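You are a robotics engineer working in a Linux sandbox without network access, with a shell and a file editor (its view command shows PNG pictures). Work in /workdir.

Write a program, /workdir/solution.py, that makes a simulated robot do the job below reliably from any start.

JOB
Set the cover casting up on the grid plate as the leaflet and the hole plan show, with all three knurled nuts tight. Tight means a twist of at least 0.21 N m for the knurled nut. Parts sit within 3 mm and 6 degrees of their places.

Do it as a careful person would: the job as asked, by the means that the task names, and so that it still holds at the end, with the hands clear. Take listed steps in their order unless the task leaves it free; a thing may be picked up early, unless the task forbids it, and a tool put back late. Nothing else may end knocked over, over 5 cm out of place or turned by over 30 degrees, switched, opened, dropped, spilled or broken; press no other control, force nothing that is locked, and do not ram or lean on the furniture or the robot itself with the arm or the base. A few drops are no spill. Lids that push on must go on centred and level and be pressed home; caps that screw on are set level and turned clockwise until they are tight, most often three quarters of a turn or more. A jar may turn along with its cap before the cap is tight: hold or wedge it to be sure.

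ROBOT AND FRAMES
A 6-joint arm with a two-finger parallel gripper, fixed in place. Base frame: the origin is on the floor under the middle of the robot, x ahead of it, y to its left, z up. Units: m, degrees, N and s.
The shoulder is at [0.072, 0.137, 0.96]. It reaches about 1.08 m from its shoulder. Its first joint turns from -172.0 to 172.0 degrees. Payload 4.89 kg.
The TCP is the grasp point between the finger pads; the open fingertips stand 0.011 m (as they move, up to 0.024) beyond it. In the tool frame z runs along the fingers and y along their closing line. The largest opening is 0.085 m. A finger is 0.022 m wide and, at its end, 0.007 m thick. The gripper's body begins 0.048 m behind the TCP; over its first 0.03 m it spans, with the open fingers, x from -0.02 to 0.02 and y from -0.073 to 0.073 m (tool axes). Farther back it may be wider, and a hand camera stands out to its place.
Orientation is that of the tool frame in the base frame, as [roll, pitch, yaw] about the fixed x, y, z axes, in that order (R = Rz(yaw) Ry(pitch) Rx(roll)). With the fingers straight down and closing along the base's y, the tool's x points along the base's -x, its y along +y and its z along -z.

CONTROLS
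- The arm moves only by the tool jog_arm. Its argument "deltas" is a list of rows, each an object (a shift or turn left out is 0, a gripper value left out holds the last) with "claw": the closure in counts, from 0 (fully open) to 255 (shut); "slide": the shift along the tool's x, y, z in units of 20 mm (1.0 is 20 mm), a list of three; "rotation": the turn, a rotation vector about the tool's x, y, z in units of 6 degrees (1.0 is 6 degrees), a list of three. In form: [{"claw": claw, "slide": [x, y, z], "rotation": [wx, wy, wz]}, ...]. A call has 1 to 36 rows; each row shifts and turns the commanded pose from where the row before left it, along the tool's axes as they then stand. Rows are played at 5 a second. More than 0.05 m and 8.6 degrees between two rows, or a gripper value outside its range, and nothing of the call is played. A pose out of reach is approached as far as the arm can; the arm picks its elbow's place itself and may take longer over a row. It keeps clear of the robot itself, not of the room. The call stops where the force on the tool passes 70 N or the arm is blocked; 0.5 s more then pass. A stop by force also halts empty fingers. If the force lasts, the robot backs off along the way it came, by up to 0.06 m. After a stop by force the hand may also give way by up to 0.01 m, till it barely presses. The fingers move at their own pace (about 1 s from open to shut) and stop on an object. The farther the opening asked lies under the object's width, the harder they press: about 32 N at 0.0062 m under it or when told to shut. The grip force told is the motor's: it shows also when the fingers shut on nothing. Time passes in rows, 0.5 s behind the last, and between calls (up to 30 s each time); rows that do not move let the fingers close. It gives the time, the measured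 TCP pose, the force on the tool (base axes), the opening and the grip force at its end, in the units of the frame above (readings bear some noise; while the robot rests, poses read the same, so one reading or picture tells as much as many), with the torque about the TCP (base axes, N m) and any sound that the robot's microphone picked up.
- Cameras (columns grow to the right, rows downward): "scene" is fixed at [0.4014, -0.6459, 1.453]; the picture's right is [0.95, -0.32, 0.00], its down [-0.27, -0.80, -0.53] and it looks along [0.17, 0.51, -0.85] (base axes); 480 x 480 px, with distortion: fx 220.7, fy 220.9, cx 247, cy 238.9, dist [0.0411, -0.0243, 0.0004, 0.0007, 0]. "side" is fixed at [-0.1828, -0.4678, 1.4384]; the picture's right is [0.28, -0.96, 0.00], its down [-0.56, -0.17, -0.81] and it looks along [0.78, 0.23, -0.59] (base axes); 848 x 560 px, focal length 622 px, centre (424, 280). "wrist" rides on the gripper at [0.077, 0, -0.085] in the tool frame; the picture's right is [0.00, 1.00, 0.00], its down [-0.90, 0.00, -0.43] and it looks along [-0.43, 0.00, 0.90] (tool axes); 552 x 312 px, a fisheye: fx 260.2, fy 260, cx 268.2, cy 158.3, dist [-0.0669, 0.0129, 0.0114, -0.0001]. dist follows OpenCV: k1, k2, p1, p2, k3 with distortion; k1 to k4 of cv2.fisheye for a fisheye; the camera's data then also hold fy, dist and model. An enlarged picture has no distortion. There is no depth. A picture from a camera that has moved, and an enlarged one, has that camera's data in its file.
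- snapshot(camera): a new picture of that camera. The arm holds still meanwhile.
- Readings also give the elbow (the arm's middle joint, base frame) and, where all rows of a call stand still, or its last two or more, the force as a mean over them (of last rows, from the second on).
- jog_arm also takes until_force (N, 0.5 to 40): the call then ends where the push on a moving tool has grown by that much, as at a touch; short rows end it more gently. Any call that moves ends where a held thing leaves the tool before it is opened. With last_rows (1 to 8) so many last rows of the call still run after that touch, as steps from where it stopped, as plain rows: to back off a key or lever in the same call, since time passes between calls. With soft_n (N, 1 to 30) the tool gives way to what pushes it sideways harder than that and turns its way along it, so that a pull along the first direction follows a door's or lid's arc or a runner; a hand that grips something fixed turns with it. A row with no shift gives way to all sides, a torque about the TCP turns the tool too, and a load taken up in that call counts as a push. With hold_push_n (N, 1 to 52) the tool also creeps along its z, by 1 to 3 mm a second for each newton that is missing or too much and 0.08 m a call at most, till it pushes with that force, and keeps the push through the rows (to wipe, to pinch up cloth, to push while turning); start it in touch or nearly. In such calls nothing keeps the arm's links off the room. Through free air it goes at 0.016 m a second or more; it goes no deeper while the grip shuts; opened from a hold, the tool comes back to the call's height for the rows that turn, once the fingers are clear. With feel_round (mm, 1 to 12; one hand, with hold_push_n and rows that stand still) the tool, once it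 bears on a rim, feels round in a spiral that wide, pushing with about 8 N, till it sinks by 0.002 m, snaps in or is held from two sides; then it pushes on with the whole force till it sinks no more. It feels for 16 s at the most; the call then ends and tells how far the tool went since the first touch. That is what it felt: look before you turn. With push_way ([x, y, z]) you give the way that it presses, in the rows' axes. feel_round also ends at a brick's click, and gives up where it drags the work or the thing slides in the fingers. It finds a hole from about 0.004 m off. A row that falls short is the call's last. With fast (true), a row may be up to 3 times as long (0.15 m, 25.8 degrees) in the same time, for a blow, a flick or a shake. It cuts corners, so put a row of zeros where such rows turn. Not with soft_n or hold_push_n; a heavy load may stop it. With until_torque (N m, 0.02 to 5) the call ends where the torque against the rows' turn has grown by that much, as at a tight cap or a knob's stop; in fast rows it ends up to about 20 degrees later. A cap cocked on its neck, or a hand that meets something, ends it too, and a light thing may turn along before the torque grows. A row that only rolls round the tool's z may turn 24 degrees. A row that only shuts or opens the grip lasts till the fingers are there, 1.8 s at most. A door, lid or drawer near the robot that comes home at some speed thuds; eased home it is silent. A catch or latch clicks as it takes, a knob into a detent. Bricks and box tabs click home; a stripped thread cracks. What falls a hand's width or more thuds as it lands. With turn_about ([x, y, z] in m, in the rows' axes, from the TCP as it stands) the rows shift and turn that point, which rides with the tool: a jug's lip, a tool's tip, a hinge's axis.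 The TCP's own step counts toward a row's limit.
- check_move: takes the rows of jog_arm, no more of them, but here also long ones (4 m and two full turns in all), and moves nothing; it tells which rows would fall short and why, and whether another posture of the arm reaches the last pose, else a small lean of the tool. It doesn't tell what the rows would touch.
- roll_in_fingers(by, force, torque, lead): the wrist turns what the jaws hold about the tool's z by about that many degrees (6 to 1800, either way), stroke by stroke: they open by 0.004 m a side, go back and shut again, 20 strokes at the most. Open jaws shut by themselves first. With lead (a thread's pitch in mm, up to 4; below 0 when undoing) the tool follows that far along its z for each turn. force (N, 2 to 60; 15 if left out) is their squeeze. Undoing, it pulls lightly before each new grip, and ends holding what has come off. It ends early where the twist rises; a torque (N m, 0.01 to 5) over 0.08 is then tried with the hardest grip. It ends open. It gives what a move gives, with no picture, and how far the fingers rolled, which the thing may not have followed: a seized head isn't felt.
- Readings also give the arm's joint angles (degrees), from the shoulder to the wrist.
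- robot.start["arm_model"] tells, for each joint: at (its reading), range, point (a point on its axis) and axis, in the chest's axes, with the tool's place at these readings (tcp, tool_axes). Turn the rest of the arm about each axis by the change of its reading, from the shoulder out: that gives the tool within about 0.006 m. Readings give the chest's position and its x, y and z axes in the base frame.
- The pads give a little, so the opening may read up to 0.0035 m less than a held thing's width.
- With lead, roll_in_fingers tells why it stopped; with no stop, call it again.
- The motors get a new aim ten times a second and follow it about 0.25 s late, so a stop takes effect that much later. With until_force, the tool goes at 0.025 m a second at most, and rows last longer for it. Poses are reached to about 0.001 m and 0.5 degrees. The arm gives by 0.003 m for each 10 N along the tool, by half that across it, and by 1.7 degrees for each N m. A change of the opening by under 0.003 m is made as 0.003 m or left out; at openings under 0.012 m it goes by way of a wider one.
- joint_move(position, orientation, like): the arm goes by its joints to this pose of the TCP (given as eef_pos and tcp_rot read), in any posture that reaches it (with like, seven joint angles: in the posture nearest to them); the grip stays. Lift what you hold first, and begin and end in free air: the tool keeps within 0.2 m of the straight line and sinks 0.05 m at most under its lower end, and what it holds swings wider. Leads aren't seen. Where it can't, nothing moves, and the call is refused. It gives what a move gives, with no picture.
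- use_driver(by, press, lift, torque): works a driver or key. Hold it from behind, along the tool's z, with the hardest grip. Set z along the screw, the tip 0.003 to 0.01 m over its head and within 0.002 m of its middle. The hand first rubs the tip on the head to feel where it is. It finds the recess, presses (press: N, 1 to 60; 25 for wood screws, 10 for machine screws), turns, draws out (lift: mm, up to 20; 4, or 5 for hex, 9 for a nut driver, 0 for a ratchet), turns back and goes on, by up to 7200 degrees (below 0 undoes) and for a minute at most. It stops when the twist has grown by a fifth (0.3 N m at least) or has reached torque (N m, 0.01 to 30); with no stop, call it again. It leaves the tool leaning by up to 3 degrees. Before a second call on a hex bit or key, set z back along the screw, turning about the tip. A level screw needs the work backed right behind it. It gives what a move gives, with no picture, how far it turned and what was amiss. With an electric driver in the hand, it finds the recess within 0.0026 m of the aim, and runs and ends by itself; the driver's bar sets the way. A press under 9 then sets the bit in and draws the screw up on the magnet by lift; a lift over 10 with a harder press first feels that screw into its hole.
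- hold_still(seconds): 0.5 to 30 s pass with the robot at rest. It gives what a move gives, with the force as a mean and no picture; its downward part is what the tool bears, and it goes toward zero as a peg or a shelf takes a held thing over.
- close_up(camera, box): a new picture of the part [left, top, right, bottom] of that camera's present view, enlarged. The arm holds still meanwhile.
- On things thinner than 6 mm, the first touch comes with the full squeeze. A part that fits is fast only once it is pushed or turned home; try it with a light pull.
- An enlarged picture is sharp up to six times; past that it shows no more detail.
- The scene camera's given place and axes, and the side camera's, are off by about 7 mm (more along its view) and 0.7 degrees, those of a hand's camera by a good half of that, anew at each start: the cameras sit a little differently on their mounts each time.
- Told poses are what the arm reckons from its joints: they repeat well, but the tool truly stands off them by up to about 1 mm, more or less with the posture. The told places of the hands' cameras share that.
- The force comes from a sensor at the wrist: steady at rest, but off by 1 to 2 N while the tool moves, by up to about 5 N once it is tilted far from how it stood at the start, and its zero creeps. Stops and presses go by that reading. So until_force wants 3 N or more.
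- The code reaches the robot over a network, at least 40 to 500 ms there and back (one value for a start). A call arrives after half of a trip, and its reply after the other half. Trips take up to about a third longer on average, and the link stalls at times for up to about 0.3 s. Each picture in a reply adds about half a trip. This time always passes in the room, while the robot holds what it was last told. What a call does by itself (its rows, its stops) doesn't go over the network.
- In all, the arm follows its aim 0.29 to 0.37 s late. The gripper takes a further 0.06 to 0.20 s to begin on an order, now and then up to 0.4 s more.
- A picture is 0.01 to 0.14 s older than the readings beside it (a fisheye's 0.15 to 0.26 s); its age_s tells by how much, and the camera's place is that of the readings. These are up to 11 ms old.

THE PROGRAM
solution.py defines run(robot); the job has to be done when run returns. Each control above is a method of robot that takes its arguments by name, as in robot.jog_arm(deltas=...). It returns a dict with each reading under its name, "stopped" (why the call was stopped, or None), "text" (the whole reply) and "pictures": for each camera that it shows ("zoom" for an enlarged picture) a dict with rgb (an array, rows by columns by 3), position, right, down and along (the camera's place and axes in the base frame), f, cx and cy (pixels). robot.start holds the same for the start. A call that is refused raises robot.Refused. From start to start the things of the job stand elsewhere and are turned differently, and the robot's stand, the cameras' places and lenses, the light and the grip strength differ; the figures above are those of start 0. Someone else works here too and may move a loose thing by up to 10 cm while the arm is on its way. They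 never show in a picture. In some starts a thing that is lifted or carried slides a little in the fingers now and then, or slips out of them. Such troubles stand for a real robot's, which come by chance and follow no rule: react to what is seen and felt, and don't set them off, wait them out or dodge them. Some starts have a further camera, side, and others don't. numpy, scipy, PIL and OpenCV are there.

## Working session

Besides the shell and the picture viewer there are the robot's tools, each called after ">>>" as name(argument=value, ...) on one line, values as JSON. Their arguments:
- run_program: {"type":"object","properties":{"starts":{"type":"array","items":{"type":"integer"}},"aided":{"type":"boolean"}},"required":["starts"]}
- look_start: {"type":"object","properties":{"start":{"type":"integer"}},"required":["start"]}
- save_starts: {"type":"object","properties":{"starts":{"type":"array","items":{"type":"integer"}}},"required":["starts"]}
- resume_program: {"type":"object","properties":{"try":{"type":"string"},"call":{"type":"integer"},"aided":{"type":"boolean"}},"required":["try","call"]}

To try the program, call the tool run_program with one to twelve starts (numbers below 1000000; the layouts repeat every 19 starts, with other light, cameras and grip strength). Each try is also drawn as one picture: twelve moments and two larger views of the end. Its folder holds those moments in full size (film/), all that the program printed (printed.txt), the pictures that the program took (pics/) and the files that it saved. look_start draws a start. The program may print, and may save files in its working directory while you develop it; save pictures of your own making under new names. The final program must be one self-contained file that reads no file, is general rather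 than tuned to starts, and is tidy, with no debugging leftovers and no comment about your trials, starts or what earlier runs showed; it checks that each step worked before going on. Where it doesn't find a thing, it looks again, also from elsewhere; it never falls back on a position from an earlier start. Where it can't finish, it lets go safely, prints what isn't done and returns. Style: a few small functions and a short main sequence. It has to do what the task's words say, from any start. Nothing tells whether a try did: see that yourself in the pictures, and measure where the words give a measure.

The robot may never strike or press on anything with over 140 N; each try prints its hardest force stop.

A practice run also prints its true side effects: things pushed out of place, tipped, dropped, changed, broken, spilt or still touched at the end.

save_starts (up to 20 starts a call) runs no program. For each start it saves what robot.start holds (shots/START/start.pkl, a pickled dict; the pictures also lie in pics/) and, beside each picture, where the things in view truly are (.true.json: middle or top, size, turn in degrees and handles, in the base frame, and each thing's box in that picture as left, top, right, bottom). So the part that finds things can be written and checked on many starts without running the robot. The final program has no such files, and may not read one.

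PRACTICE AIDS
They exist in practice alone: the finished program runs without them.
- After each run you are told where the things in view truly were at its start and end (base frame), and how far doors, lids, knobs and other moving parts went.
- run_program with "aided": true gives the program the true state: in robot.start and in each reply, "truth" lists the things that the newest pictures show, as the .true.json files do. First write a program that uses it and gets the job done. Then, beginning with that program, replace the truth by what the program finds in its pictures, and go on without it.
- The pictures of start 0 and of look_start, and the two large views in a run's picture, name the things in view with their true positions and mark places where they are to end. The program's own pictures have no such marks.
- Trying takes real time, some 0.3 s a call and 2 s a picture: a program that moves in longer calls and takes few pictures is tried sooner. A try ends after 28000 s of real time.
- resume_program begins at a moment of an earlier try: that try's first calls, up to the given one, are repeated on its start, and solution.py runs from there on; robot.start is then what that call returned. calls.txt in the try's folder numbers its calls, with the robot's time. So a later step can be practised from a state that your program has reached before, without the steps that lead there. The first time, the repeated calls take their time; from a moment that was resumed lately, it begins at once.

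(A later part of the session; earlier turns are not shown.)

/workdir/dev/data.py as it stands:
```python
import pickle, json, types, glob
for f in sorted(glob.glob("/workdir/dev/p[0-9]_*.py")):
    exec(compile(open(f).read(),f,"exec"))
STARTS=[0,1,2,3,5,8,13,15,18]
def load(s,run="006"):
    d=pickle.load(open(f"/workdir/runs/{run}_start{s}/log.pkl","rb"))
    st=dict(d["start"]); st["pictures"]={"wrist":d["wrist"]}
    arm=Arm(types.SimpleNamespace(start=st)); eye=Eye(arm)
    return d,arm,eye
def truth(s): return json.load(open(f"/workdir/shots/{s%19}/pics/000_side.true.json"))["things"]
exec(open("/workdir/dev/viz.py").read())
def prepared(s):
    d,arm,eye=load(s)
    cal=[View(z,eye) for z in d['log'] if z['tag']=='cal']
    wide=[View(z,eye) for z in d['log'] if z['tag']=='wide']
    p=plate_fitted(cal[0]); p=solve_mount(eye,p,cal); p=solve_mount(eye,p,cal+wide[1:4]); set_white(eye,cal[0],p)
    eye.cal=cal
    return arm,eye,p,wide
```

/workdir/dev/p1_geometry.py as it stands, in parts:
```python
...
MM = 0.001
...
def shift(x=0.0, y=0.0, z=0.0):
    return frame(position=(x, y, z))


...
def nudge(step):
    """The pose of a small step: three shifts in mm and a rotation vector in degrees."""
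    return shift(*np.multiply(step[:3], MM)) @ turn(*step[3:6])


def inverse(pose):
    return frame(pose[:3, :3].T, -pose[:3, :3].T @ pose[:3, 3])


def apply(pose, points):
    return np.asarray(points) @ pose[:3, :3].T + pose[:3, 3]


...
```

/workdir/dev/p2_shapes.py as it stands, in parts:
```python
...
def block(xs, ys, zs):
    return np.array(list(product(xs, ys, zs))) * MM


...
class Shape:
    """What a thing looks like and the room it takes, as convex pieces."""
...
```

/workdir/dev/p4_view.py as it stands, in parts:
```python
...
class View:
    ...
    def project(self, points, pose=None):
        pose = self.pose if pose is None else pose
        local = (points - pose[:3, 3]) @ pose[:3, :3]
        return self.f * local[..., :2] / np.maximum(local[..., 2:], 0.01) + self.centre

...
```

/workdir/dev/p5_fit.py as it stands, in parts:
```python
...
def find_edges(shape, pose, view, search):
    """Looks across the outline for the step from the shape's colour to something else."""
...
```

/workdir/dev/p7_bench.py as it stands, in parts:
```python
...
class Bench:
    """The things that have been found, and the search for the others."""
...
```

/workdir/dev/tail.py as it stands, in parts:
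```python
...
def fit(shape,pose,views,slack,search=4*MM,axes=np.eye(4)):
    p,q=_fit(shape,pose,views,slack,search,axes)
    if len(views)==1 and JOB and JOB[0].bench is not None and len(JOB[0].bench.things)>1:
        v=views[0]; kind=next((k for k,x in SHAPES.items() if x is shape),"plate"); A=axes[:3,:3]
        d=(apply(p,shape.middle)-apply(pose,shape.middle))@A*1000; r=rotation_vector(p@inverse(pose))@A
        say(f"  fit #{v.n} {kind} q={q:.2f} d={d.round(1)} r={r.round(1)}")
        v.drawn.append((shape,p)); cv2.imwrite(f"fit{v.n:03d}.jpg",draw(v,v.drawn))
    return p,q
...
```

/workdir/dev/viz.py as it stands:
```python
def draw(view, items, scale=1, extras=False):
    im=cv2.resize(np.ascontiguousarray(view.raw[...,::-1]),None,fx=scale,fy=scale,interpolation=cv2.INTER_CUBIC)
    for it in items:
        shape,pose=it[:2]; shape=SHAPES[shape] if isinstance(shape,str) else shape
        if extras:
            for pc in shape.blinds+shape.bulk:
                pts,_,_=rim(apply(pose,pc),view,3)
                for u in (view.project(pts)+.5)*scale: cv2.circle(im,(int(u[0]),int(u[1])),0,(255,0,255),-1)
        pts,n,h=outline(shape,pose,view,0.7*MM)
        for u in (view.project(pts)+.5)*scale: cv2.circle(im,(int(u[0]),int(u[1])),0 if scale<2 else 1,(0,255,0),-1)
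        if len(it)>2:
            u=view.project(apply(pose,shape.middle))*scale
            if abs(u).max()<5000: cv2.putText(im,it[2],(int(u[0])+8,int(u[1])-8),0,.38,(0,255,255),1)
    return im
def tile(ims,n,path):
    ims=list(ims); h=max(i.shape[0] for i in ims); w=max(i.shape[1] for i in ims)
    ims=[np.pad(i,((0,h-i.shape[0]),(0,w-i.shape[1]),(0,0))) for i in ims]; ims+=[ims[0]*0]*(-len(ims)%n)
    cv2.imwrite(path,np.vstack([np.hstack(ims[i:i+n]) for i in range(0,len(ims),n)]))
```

```bash
cd /workdir/runs; grep -E "^  fit|^pick|TROUBLE|feel_round" 007_start18/log.txt | cut -c1-150 | awk '{printf "%s%s", $0, (/^pick/?" ":" ;")} /^pick/{ } END{print ""}' | sed 's/pick/\npick/g; s/  */ /g'; grep -A22 "^screw_down" 007_start18/log.txt | head -24 | cut -c1-900
```

```text
pick button at [-317. -194. -6.] cost 1.6 lean 0/0 fit #24 button q=0.98 d=[ 0.1 0.1 -0.2] r=[-0. 0. 0.] ; fit #30 plate q=0.98 d=[-0. -0. 0.] r=[-0. -0. 0.] ; fit #30 button q=0.77 d=[-0.8 0.9 1.4] r=[0.3 0.9 0. ] ; fit #35 button q=0.75 d=[-0.3 -0.3 -0.1] r=[-0. 0. -0.] ;
pick button at [ -35. -144. -6.] cost 1.6 lean 0/0 fit #37 button q=0.72 d=[-0.1 -0.1 -0. ] r=[0. 0. 0.] ; fit #43 plate q=0.97 d=[-0.3 -0. -0.1] r=[ 0. -0. 0.] ; fit #43 button q=0.59 d=[-0.3 -0.1 1.2] r=[0.3 0.4 0. ] ; fit #48 button q=0.96 d=[ 0.1 0.4 -0.1] r=[ 0. -0. -0.] ;
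pick button at [-216. 88. -6.] cost 1.3 lean 0/0 fit #50 button q=0.78 d=[-0.1 0.1 0. ] r=[0. 0. 0.] ; fit #56 plate q=0.97 d=[-0.3 0.2 0.1] r=[-0. 0. 0.] ; fit #56 button q=0.68 d=[-0.1 1.1 0.3] r=[0.5 0.8 0. ] ; fit #61 button q=0.91 d=[-0.5 0.1 0. ] r=[ 0. 0. -0.] ;
pick dowel at [-482. -40. 2.] cost 1.3 lean 0/0 fit #63 dowel q=0.77 d=[-0.1 0.6 -0.2] r=[0. 0. 0.] ; fit #69 plate q=0.92 d=[-0.1 -0. 0.1] r=[-0. -0. -0.] ; fit #69 dowel q=0.92 d=[-0.5 1.2 0.4] r=[0.9 0.4 0. ] ; fit #74 dowel q=0.90 d=[-0.5 0.3 -0.1] r=[-0. 0. -0.] ;
pick dowel at [-393. 92. 1.] cost 1.9 lean 12/12 fit #76 dowel q=0.74 d=[-0.1 0.3 0.1] r=[ 0. 0. -0.] ; fit #82 plate q=0.97 d=[-0.2 0. 0.1] r=[-0. 0. 0.] ; fit #82 dowel q=0.87 d=[1. 1.2 0.6] r=[ 1.1 0. -0. ] ; fit #87 dowel q=0.71 d=[-0.5 -0.4 0.1] r=[ 0. -0. 0.] ;
pick heel at [-178. -154. 2.] cost 0.4 lean 0/0 fit #89 heel q=0.72 d=[-0.3 0.3 0.2] r=[ 0. 0.1 -0. ] ; fit #95 plate q=1.00 d=[-0.1 0.3 -0. ] r=[-0. -0. 0.] ; fit #95 heel q=0.98 d=[-1.8 0.9 1.3] r=[0.9 1.5 0. ] ; fit #100 heel q=0.95 d=[-0.6 0.3 0. ] r=[-0. -0. -0.] ;
pick heel at [-182. 23. 2.] cost 0.4 lean 0/0 fit #102 heel q=0.70 d=[-0.3 0.2 0. ] r=[ 0. 0. -0.] ; fit #108 plate q=1.00 d=[-0.1 -0.1 -0. ] r=[ 0. -0. -0.] ; fit #108 heel q=0.89 d=[0. 0.2 2.4] r=[ 0.7 2.4 -0. ] ; fit #113 heel q=0.95 d=[-0.1 0.1 -0.1] r=[-0. -0. -0.] ;
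pick heel at [-173. -25. 2.] cost 0.4 lean 0/0 fit #115 heel q=0.66 d=[-0.3 0.2 0.1] r=[0. 0.1 0. ] ; fit #121 plate q=1.00 d=[-0.2 0. -0.1] r=[ 0. 0. -0.] ; fit #121 heel q=0.96 d=[-0.7 1.2 1.9] r=[ 1. 2.4 -0. ] ; fit #126 heel q=0.93 d=[-0.2 0.2 0.1] r=[0. 0. 0.] ;
pick casting at [241. 41. -6.] cost 1.1 lean 0/0 fit #128 casting q=0.98 d=[0.2 0.5 0.9] r=[-0.1 0. 0. ] ; fit #134 plate q=0.84 d=[-0.3 0.2 0.1] r=[-0. -0. -0.] ; fit #134 casting q=0.69 d=[-2.5 -0.2 1.9] r=[ 0.3 -0.3 -0.1] ; fit #139 casting q=0.66 d=[-0.4 0.1 0.4] r=[ 0. -0. -0.2] ;
pick clamp at [ 493. -126. -16.] cost 2.8 lean 0/0 fit #141 clamp q=0.99 d=[-0.3 -0.4 -0.4] r=[ 0. -0. 0.] ; fit #147 plate q=1.00 d=[-0.2 0.1 0.1] r=[-0. -0. 0.] ; fit #147 clamp q=0.78 d=[-2. 0.6 -0.2] r=[ 0.1 -0. -0. ] ; fit #152 clamp q=0.93 d=[-0.1 -0.8 0.2] r=[ 0. -0. 0.1] ;
pick clamp at [ 31. -184. -16.] cost 3.2 lean 0/0 fit #154 clamp q=0.90 d=[-0.1 0.3 -0.2] r=[ 0. -0. -0.2] ; fit #160 plate q=1.00 d=[-0.2 0. 0.1] r=[-0. -0. 0.] ; fit #160 clamp q=0.67 d=[-2.7 0.3 1.5] r=[-0. 0. -0.2] ; fit #165 clamp q=0.81 d=[ 0.7 -0.1 -0.4] r=[-0. 0. -0.3] ;
pick clamp at [225. -88. -16.] cost 3.0 lean 0/0 fit #167 clamp q=0.99 d=[-0.3 -0.1 -0.4] r=[ 0. -0. -0.] ; fit #173 plate q=1.00 d=[-0. 0.2 0. ] r=[ 0. 0. -0.] ; fit #173 clamp q=0.81 d=[ 0.1 1. -1.1] r=[-0. -0.2 -0. ] ; fit #178 clamp q=0.80 d=[ 0.5 0. -0.3] r=[ 0. 0. -0.2] ;
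pick washer at [345. -50. -6.] cost 1.3 lean 0/0 fit #180 washer q=0.61 d=[-0.7 0. 0.4] r=[-0. -0. 0.] ; fit #186 plate q=1.00 d=[0. 0.2 0. ] r=[ 0. -0. 0.] ; fit #186 washer q=0.53 d=[-2.1 0.4 1.3] r=[ 0.2 -1.1 -0. ] ; fit #191 washer q=0.54 d=[-0.2 -0.7 0.2] r=[ 0. -0. 0.] ;
pick washer at [ 345. -100. -6.] cost 1.3 lean 0/0 fit #193 washer q=0.61 d=[-0.4 0.2 0.3] r=[-0. -0. -0.] ; fit #199 plate q=1.00 d=[-0.2 0.2 -0. ] r=[ 0. -0. 0.] ; fit #199 washer q=0.55 d=[ 1.5 -0.7 -0.7] r=[-0.6 -3.2 -0. ] ; fit #204 washer q=0.58 d=[-0.2 -0.6 0.5] r=[-0. 0. 0.] ;
pick washer at [ 345. -150. -6.] cost 0.8 lean 0/0 fit #206 washer q=0.60 d=[-0.9 0. 0.4] r=[-0. -0. 0.] ; fit #212 plate q=1.00 d=[-0.2 -0. 0. ] r=[-0. 0. 0.] ; fit #212 washer q=0.76 d=[-0.7 1. 1. ] r=[-0. -0.4 -0. ] ; fit #217 washer q=0.81 d=[-0.2 -0.2 0.2] r=[-0. -0. 0.] ;
pick nut at [401. 80. -13.] cost 0.3 lean 0/0 fit #219 nut q=0.93 d=[-0.4 0.4 -0.3] r=[0. 0. 0.] ; fit #225 plate q=0.64 d=[-0.1 0.1 -0.1] r=[0. 0. 0.] ; fit #225 nut q=0.88 d=[-0.5 1.1 0.2] r=[ 0.2 -0. -0. ] ; fit #233 nut q=0.72 d=[-0. -0.2 -0.4] r=[-0. -0. 0.] ;
pick nut at [356. 21. -13.] cost 0.3 lean 0/0 fit #235 nut q=0.95 d=[-0.3 0.5 -0.2] r=[0. 0. 0.] ; fit #241 plate q=0.73 d=[-0.2 0. -0. ] r=[ 0. 0. -0.1] ; fit #241 nut q=0.90 d=[-0.3 0.5 -0.8] r=[-0. 0.2 0. ] ; fit #249 nut q=0.76 d=[ 0.1 -0.1 -0.3] r=[-0. 0. -0.] ;
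pick nut at [ 130. -164. -13.] cost 0.3 lean 0/0 fit #251 nut q=0.96 d=[ 0.2 0.1 -0.3] r=[ 0. 0. -0.] ; fit #257 plate q=1.00 d=[-0.1 0.2 -0.2] r=[0. 0. 0.] ; fit #257 nut q=0.92 d=[-0.5 1.2 -0.5] r=[ 0.2 0.4 -0. ] ; fit #265 nut q=0.72 d=[-0.4 0.1 -0. ] r=[-0. 0. 0.] ;
pick ball at [-181. -64. 5.] cost 1.5 lean 0/0 fit #267 ball q=0.94 d=[-0.2 -0.1 -0.1] r=[ 0. -0. 0.] ; fit #273 plate q=1.00 d=[-0.4 0.1 -0.1] r=[ 0. -0. 0.] ; fit #273 ball q=0.83 d=[0.4 1.1 0.3] r=[0.8 0.1 0. ] ; fit #278 ball q=0.94 d=[-0.6 0.1 -0.1] r=[-0. -0. -0.] ;
screw_down home [ 0.604  -0.2788  0.8413]
  #226 t=586 jog_arm rows=3  pos=[0.6041, -0.2788, 0.8537] F=[0.1, 0.3, -0.8] T=[-0.06, -0.04, 0.02] w=0.0296 g=33.8 stop=None
  #227 t=588 jog_arm rows=15 {'until_force': 4} pos=[0.6043, -0.2789, 0.8487] F=[0.1, 0.4, -0.2] T=[-0.08, -0.03, 0.05] w=0.0292 g=33.6 stop=stopped in row 7: the force on the tool changed by as much as was asked; the commanded pose now lies on the row's line, as far along as the tool got
  #228 t=653 roll_in_fingers rows=0 {'by': 1800, 'force': 20, 'torque': 0.35, 'lead': 1.25} pos=[0.6046, -0.2791, 0.8454] F=[-0.4, -0.2, -1.2] T=[0.0, -0.1, 0.02] w=0.0441 g=0.0 stop=None
      t: 653.4 | eef_pos: [0.6046, -0.2791, 0.8454] | tcp_rot: [179.3, 0.1, -14.9] | wrist_force: [-0.4, -0.2, -1.2] | mean force: [-0.5, -0.09, -1.11] | torque: [0.0, -0.1, 0.02] | gripper_width: 0.0441 | grip_force: 0.0 | joint angles: [-39.5, 27.3, 0.0, 102.4, 129.9, 90.6, 155.3] | elbow: [0.2149, -0.1188, 1.337] | chest position: [0.0001, 0.0001, 0.9599] | chest axes: [[1.0, 0.0, 0.0], [0.0, 1.0, 0.0], [0.0, 0.0, 1.0]] | fingers rolled: 1050.0 | strokes: 7
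  #229 t=718 roll_in_fingers rows=0 {'by': 1800, 'force': 20, 'torque': 0.35, 'lead': 1.25} pos=[0.6054, -0.2796, 0.8433] F=[-0.3, -0.2, -0.6] T=[0.02, -0.08, 0.0] w=0.042 g=0.0 stop=None
      t: 718.1 | eef_pos: [0.6054, -0.2796, 0.8433] | tcp_rot: [179.9, 0.2, -15.3] | wrist_force: [-0.3, -0.2, -0.6] | mean force: [-0.27, -0.32, -0.55] | torque: [0.02, -0.08, 0.0] | gripper_width: 0.042 | grip_force: 0.0 | joint angles: [-39.7, 27.7, 0.0, 102.1, 129.6, 90.2, 155.6] | elbow: [0.2161, -0.121, 1.3362] | chest position: [0.0001, 0.0001, 0.9599] | chest axes: [[1.0, 0.0, 0.0], [0.0, 1.0, 0.0], [0.0, 0.0, 1.0]] | fingers rolled: 900.0 | strokes: 6
  #230 t=755 roll_in_fingers rows=0 {'by': 1800, 'force': 20, 'torque': 0.35, 'lead': 1.25} pos=[0.6047, -0.2794, 0.8428] F=[-0.1, 0.3, -0.8] T=[-0.07, -0.03, 0.0] w=0.042 g=0.0 stop=the twist at the wrist rose to the torque asked for
      t: 754.7 | eef_pos: [0.6047, -0.2794, 0.8428] | tcp_rot: [-179.6, -0.3, 126.7] | wrist_force: [-0.1, 0.3, -0.8] | mean force: [0.32, 0.39, -0.94] | torque: [-0.07, -0.03, 0.0] | gripper_width: 0.042 | grip_force: 0.0 | joint angles: [-39.6, 27.8, 0.0, 102.0, 129.3, 90.4, 13.6] | elbow: [0.2169, -0.1209, 1.3362] | chest position: [0.0001, 0.0001, 0.9599] | chest axes: [[1.0, 0.0, 0.0], [0.0, 1.0, 0.0], [0.0, 0.0, 1.0]] | fingers rolled: 267.0 | strokes: 4 | stopped: the twist at the wrist rose to the torque asked for
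  #231 t=756 jog_arm rows=1  pos=[0.6047, -0.2794, 0.8429] F=[0.5, 0.3, -0.8] T=[-0.06, 0.06, -0.01] w=0.0359 g=0.2 stop=None
  #232 t=759 jog_arm rows=6  pos=[0.6049, -0.279, 0.8926] F=[0.2, 0.4, -0.6] T=[-0.09, 0.02, -0.01] w=0.0359 g=0.0 stop=None
  fit #233 nut q=0.72 d=[-0.  -0.2 -0.4] r=[-0. -0.  0.]
pick nut at [356.  21. -13.] cost 0.3 lean 0/0
  #234 t=764 jog_arm rows=14  pos=[0.3672, -0.6579, 0.8407] F=[-0.4, 0.2, -0.6] T=[-0.04, -0.08, 0.02] w=0.0359 g=0.0 stop=None
  fit #235 nut q=0.95 d=[-0.3  0.5 -0.2] r=[0. 0. 0.]
  #236 t=766 jog_arm rows=3  pos=[0.3683, -0.6579, 0.8153] F=[-0.7, 0.1, -0.9] T=[-0.05, -0.12, 0.01] w=0.0359 g=0.0 stop=None
  #237 t=770 jog_arm rows=14 {'until_force': 5} pos=[0.3683, -0.6577, 0.7693] F=[-0.8, 0.1, -0.6] T=[-0.03, -0.14, 0.03] w=0.0359 g=0.1 stop=None
  #238 t=772 jog_arm rows=1  pos=[0.3682, -0.6577, 0.7695] F=[-0.6, -0.2, -0.6] T=[0.01, -0.08, 0.02] w=0.0275 g=33.9 stop=None
  #239 t=774 jog_arm rows=6  pos=[0.3685, -0.6581, 0.7997] F=[-0.1, 0.3, -2.4] T=[-0.09, -0.03, 0.0] w=0.0275 g=33.9 stop=None
line_up to [ 80. -80.  49.]
  #240 t=778 jog_arm rows=12  pos=[0.4913, -0.391, 0.8623] F=[-0.4, 0.3, -1.3] T=[-0.07, -0.07, 0.0] w=0.0275 g=33.5 stop=None
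  fit #241 plate q=0.73 d=[-0.2  0.  -0. ] r=[ 0.   0.  -0.1]
  fit #241 nut q=0.90 d=[-0.3  0.5 -0.8] r=[-0.   0.2  0. ]
screw_down home [ 0.4914 -0.3913  0.8405]
```

View /workdir/runs/007_start18/film.png

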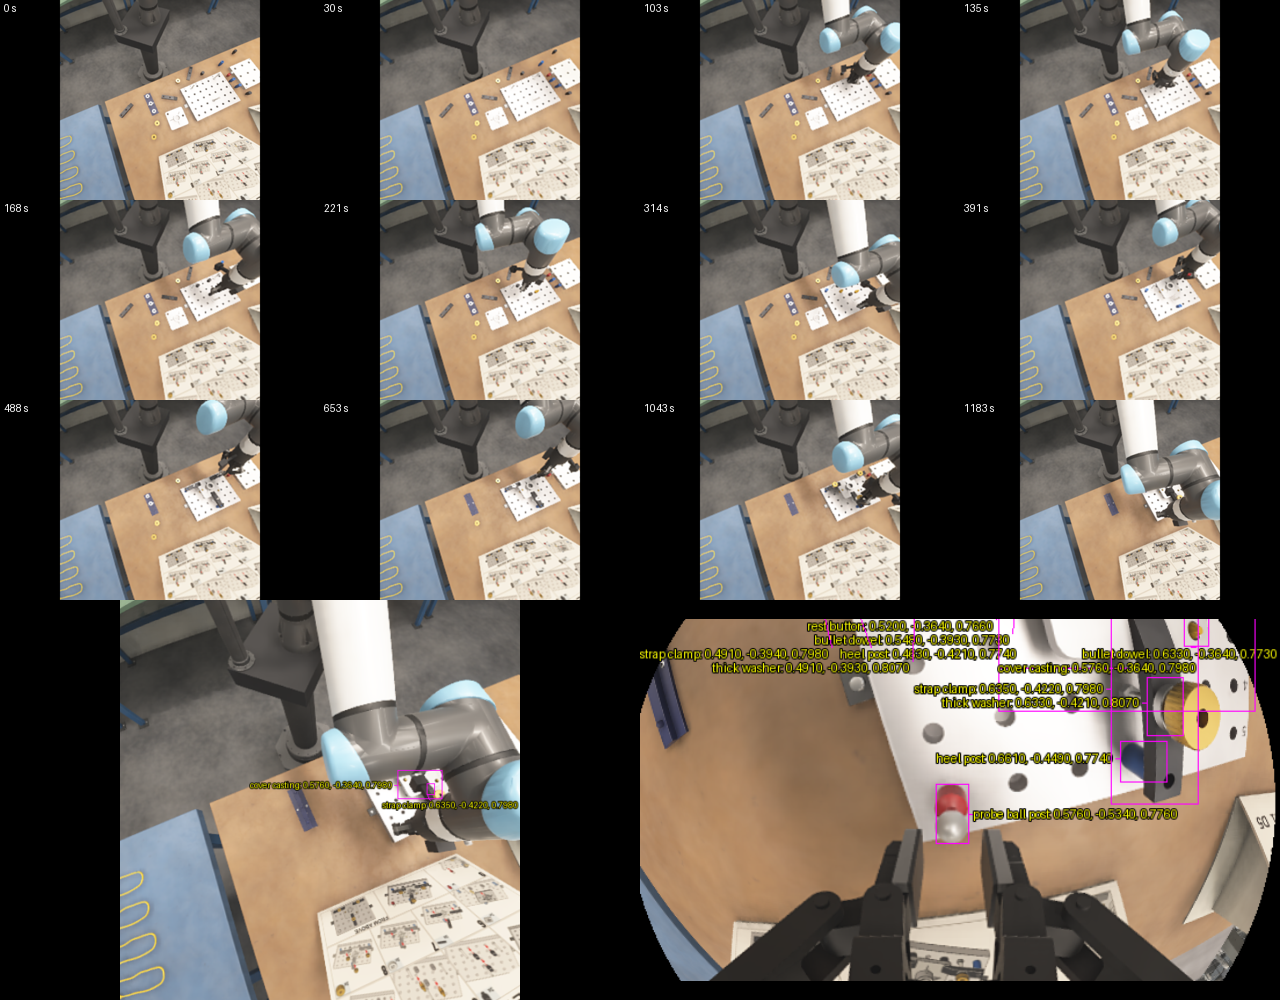

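```bash
cd /workdir/runs; ls 007_start18 007_start18/film | head -30 | tr '\n' ' '; grep -E "until_force': 8|roll_in" 007_start18/log.txt | cut -c1-210 | sed 's/stopped in row/row/; s/the force on the tool changed.*//' ; grep "^seat" 007_start18/log.txt | awk '{print $NF}' | tr '\n' ' '; grep "#37 " 007_start5/log.txt; cd ../dev; python3 - <<'EOF'
import cv2,numpy as np
exec(open("/workdir/dev/viz.py").read())
r="/workdir/runs/"
tile([cv2.imread(r+f) for f in ("007_start5/fit028.jpg","007_start5/fit035.jpg","007_start18/fit095.jpg","007_start18/fit134.jpg","007_start18/fit160.jpg","007_start18/fit199.jpg")],3,"/workdir/v/a.png")
EOF
```

```text
007_start18: calls.txt film film.png fit024.jpg fit030.jpg fit035.jpg fit037.jpg fit043.jpg fit048.jpg fit050.jpg fit056.jpg fit061.jpg fit063.jpg fit069.jpg fit074.jpg fit076.jpg fit082.jpg fit087.jpg fit089.jpg fit095.jpg fit100.jpg fit102.jpg fit108.jpg fit113.jpg fit115.jpg fit121.jpg fit126.jpg fit128.jpg fit134.jpg   #32 t=103 jog_arm rows=14 {'until_force': 8} pos=[0.5763, -0.3083, 0.7907] F=[1.6, 2.3, 1.1] T=[-0.11, -0.16, 0.03] w=0.0191 g=33.9 stop=None
  #45 t=133 jog_arm rows=14 {'until_force': 8} pos=[0.52, -0.3631, 0.7906] F=[-0.9, 0.0, 1.0] T=[0.06, -0.09, 0.02] w=0.0199 g=33.8 stop=None
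  #58 t=164 jog_arm rows=14 {'until_force': 8} pos=[0.6039, -0.3921, 0.7899] F=[-1.7, 0.8, 6.2] T=[0.11, -0.09, 0.04] w=0.0199 g=34.1 stop=None
  #71 t=196 jog_arm rows=14 {'until_force': 8} pos=[0.6323, -0.3636, 0.7901] F=[-0.3, 0.6, 1.0] T=[-0.1, -0.02, 0.03] w=0.0181 g=34.1 stop=None
  #84 t=227 jog_arm rows=13 {'until_force': 8} pos=[0.544, -0.3922, 0.7924] F=[-1.3, 0.2, 3.9] T=[0.13, -0.14, 0.07] w=0.0176 g=33.1 stop=None
  #97 t=257 jog_arm rows=13 {'until_force': 8} pos=[0.632, -0.2515, 0.7972] F=[0.3, 0.5, 0.9] T=[-0.01, 0.01, 0.02] w=0.0176 g=33.9 stop=None
  #110 t=288 jog_arm rows=14 {'until_force': 8} pos=[0.4642, -0.4192, 0.798] F=[-0.4, 0.1, 0.9] T=[-0.06, -0.03, 0.03] w=0.0181 g=33.8 stop=None
  #123 t=318 jog_arm rows=14 {'until_force': 8} pos=[0.6595, -0.448, 0.7976] F=[1.0, -2.3, 1.4] T=[-0.09, -0.03, 0.04] w=0.0181 g=33.7 stop=None
  #136 t=351 jog_arm rows=16 {'until_force': 8} pos=[0.5769, -0.3655, 0.821] F=[0.2, -0.7, 1.1] T=[0.15, 0.02, 0.04] w=0.0403 g=33.8 stop=None
  #149 t=390 jog_arm rows=25 {'until_force': 8} pos=[0.6048, -0.2802, 0.8184] F=[-0.4, -0.5, -1.9] T=[0.03, 0.02, 0.03] w=0.0221 g=34.1 stop=None
  #162 t=426 jog_arm rows=24 {'until_force': 8} pos=[0.4914, -0.3934, 0.8197] F=[0.0, 0.8, 1.6] T=[-0.08, 0.01, 0.03] w=0.0221 g=33.9 stop=None
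  #175 t=464 jog_arm rows=24 {'until_force': 8} pos=[0.6332, -0.4209, 0.8174] F=[-0.2, 0.7, 3.2] T=[0.09, 0.2, 0.01] w=0.0221 g=33.7 stop=None
  #188 t=496 jog_arm rows=17 {'until_force': 8} pos=[0.6046, -0.28, 0.8319] F=[-1.0, 0.3, 2.4] T=[0.01, -0.13, 0.04] w=0.0239 g=33.3 stop=None
  #201 t=527 jog_arm rows=17 {'until_force': 8} pos=[0.4907, -0.3939, 0.8305] F=[0.3, -0.1, -0.1] T=[-0.02, 0.0, 0.02] w=0.0239 g=33.5 stop=row 16: 
  #214 t=558 jog_arm rows=16 {'until_force': 8} pos=[0.6326, -0.4201, 0.8316] F=[-0.4, 0.4, 4.1] T=[-0.02, -0.02, 0.04] w=0.0239 g=32.9 stop=None
  #228 t=653 roll_in_fingers rows=0 {'by': 1800, 'force': 20, 'torque': 0.35, 'lead': 1.25} pos=[0.6046, -0.2791, 0.8454] F=[-0.4, -0.2, -1.2] T=[0.0, -0.1, 0.02] w=0.0441 g=0.0 stop=None
  #229 t=718 roll_in_fingers rows=0 {'by': 1800, 'force': 20, 'torque': 0.35, 'lead': 1.25} pos=[0.6054, -0.2796, 0.8433] F=[-0.3, -0.2, -0.6] T=[0.02, -0.08, 0.0] w=0.042 g=0.0 stop=None
  #230 t=755 roll_in_fingers rows=0 {'by': 1800, 'force': 20, 'torque': 0.35, 'lead': 1.25} pos=[0.6047, -0.2794, 0.8428] F=[-0.1, 0.3, -0.8] T=[-0.07, -0.03, 0.0] w=0.042 g=0.0 stop=the twist at the wrist rose
  #244 t=849 roll_in_fingers rows=0 {'by': 1800, 'force': 20, 'torque': 0.35, 'lead': 1.25} pos=[0.4915, -0.3923, 0.845] F=[-0.3, -0.1, -0.4] T=[-0.01, -0.05, 0.02] w=0.042 g=0.1 stop=None
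  #245 t=913 roll_in_fingers rows=0 {'by': 1800, 'force': 20, 'torque': 0.35, 'lead': 1.25} pos=[0.4916, -0.3926, 0.8432] F=[-0.3, 0.8, -0.9] T=[-0.14, -0.06, 0.03] w=0.042 g=0.0 stop=None
  #246 t=949 roll_in_fingers rows=0 {'by': 1800, 'force': 20, 'torque': 0.35, 'lead': 1.25} pos=[0.4918, -0.3927, 0.843] F=[-0.3, 0.0, -1.2] T=[-0.03, -0.06, 0.0] w=0.042 g=0.1 stop=the twist at the wrist rose 
  #260 t=1043 roll_in_fingers rows=0 {'by': 1800, 'force': 20, 'torque': 0.35, 'lead': 1.25} pos=[0.6333, -0.4206, 0.8455] F=[-0.1, 0.1, -0.7] T=[-0.03, -0.03, 0.0] w=0.0451 g=0.1 stop=None
  #261 t=1108 roll_in_fingers rows=0 {'by': 1800, 'force': 20, 'torque': 0.35, 'lead': 1.25} pos=[0.6324, -0.4207, 0.8423] F=[0.1, -0.3, -0.5] T=[0.01, -0.03, -0.01] w=0.0451 g=0.2 stop=None
  #262 t=1146 roll_in_fingers rows=0 {'by': 1800, 'force': 20, 'torque': 0.35, 'lead': 1.25} pos=[0.6329, -0.4209, 0.8418] F=[0.1, -0.3, -0.6] T=[0.01, -0.02, 0.0] w=0.0451 g=0.1 stop=the twist at the wrist ros
  #275 t=1177 jog_arm rows=14 {'until_force': 8} pos=[0.5757, -0.5341, 0.7895] F=[-0.9, 1.3, 4.8] T=[-0.01, -0.1, -0.02] w=0.0176 g=33.4 stop=None
0.7912] 0.7909] 0.7903] 0.7905] 0.7925] 0.7981] 0.7992] 0.7988] 0.8211] 0.8186] 0.8203] 0.8178] 0.8319] 0.8295] 0.8316] 0.7902]   #37 t=101 jog_arm rows=14 {'until_force': 5} pos=[0.6859, -0.0006, 0.7818] F=[0.2, -0.6, 0.5] T=[0.09, 0.05, -0.01] w=0.0277 g=0.1 stop=stopped in row 14: the force on the tool changed by as much as was asked; the commanded pose now lies on the row's line, as far along as the tool got
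```

View /workdir/v/a.png

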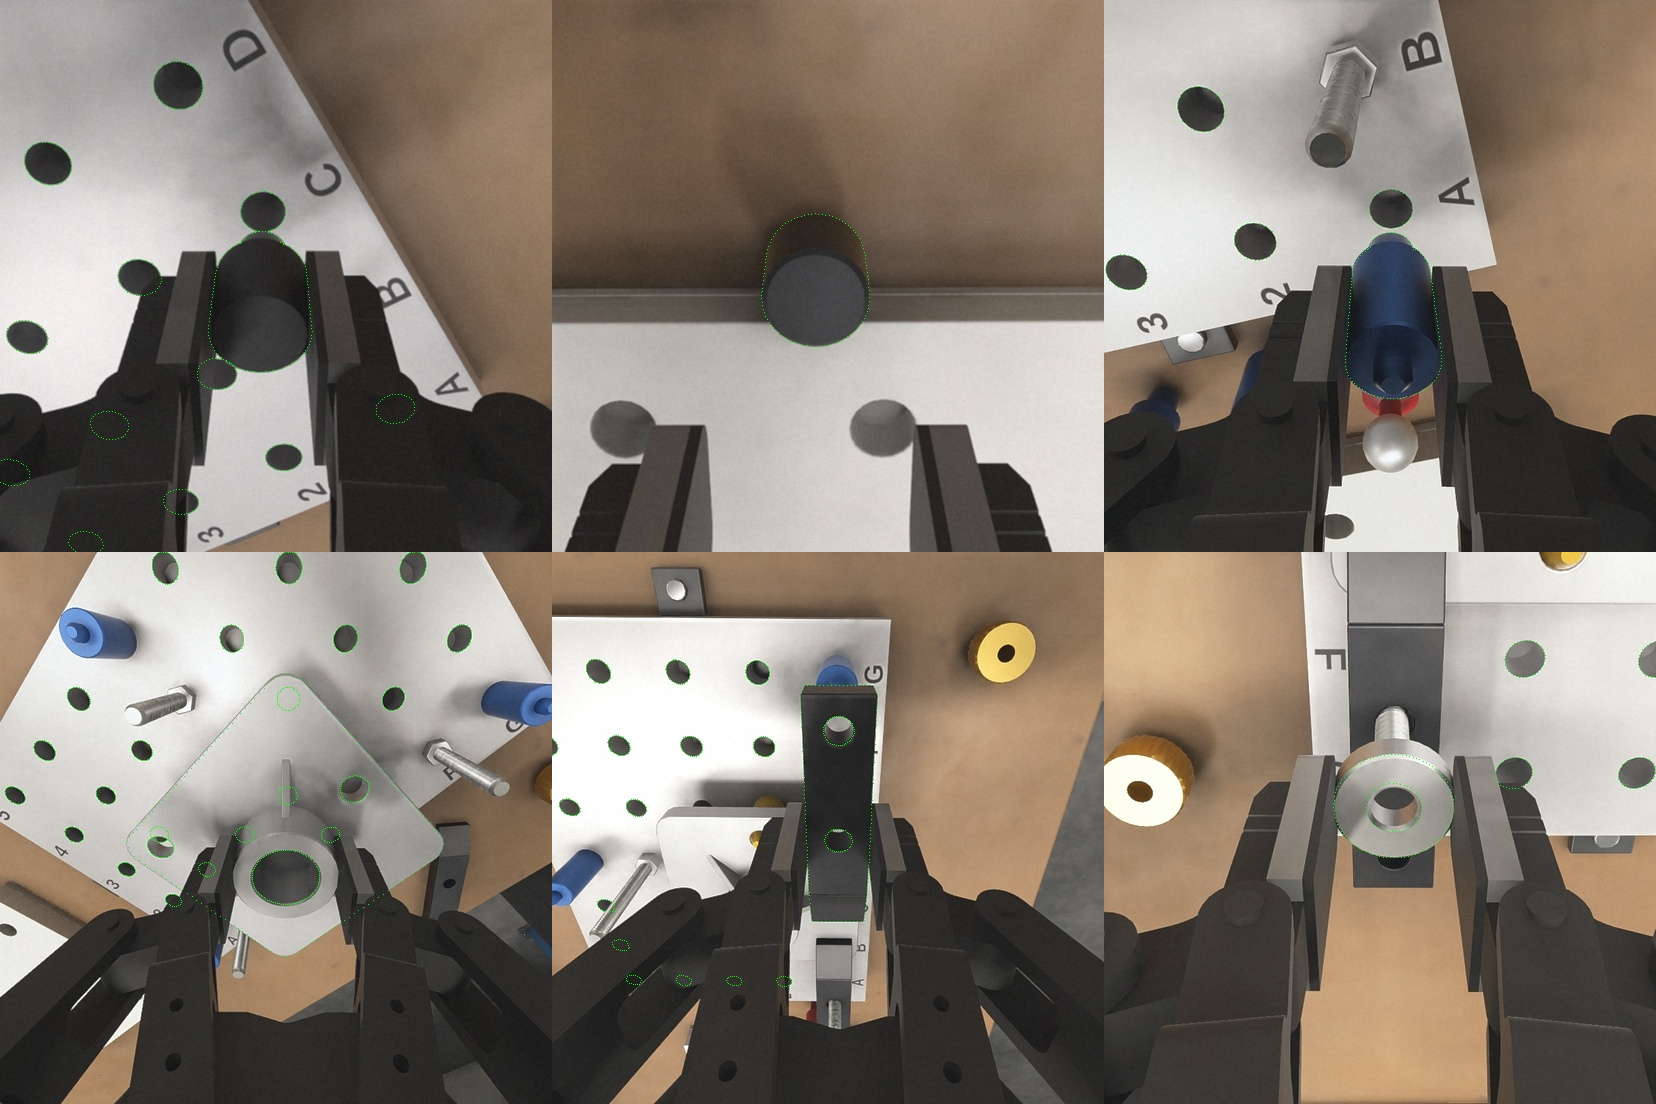

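```bash
cd /workdir/dev; cat > t_dims2.py <<'EOF'
exec(open("/workdir/dev/data.py").read())
for s in [0,1,2,5,13,18]:
    arm,eye,plate,views=prepared(s); b=Bench(plate)
    for name,hx,hy,h,x,y,col in (("rack",80,85,18,-300,-25,"pale"),("holder",21,70,3,345,-100,"navy")):
        sh=Shape(col, [block((-hx, hx), (-hy, hy), (h,))], bulk=[block((-hx, hx), (-hy, hy), (0, h))])
        pose,q=fit(sh,plate@shift(x*MM,y*MM,-22*MM),views,(5,5,10,.1,.1,3),6*MM)
        ed=[find_edges(sh,pose,v,3*MM) for v in views]
        def res(p):
            return np.concatenate([((e.view.project(apply(pose@nudge([p[0],p[1],p[2],0,0,p[3]]),e.points*[p[4],p[5],1]))-e.pixels)*e.normals).sum(1) for e in ed])
        p=least_squares(res,[0,0,0,0,1,1],loss="cauchy",f_scale=.5,x_scale=[1,1,1,1,.01,.01]).x
        print(s,name,round(q,2),np.round(p[4:]*[hx,hy],1),"top above table",round((pose[2,3]-b.height)*1000+h+p[2],1),np.round(apply(inverse(plate),pose[:3,3])*1000))
EOF
python3 t_dims2.py; cd /workdir/runs/007_start18; python3 - <<'EOF'
import cv2,numpy as np
exec(open("/workdir/dev/viz.py").read())
tile([cv2.imread(f"fit{f:03d}.jpg") for f in (180,191,206,212,225,233,139,152,278)],3,"/workdir/v/a.png")
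EOF
```

```text
0 rack 1.0 [80.1 85.1] top above table 17.1 [-300.  -25.  -23.]
0 holder 0.83 [21.9 70.2] top above table 1.5 [ 345. -100.  -22.]
1 rack 1.0 [80.2 85.2] top above table 17.6 [-300.  -25.  -23.]
1 holder 0.68 [22.4 70.5] top above table 1.1 [ 345. -100.  -20.]
2 rack 0.99 [80.1 85. ] top above table 17.8 [-300.  -25.  -22.]
2 holder 0.75 [21.1 69.8] top above table 4.6 [ 345. -100.  -21.]
5 rack 1.0 [80.3 85.2] top above table 17.3 [-300.  -25.  -22.]
5 holder 0.76 [22.  70.2] top above table 1.9 [ 345. -100.  -21.]
13 rack 0.99 [80. 85.] top above table 17.6 [-300.  -25.  -22.]
13 holder 0.77 [22.3 70.4] top above table 2.4 [ 345. -100.  -20.]
18 rack 1.0 [80.1 85.1] top above table 17.7 [-300.  -25.  -22.]
18 holder 0.81 [21.8 70.3] top above table 1.6 [ 345. -100.  -21.]
```

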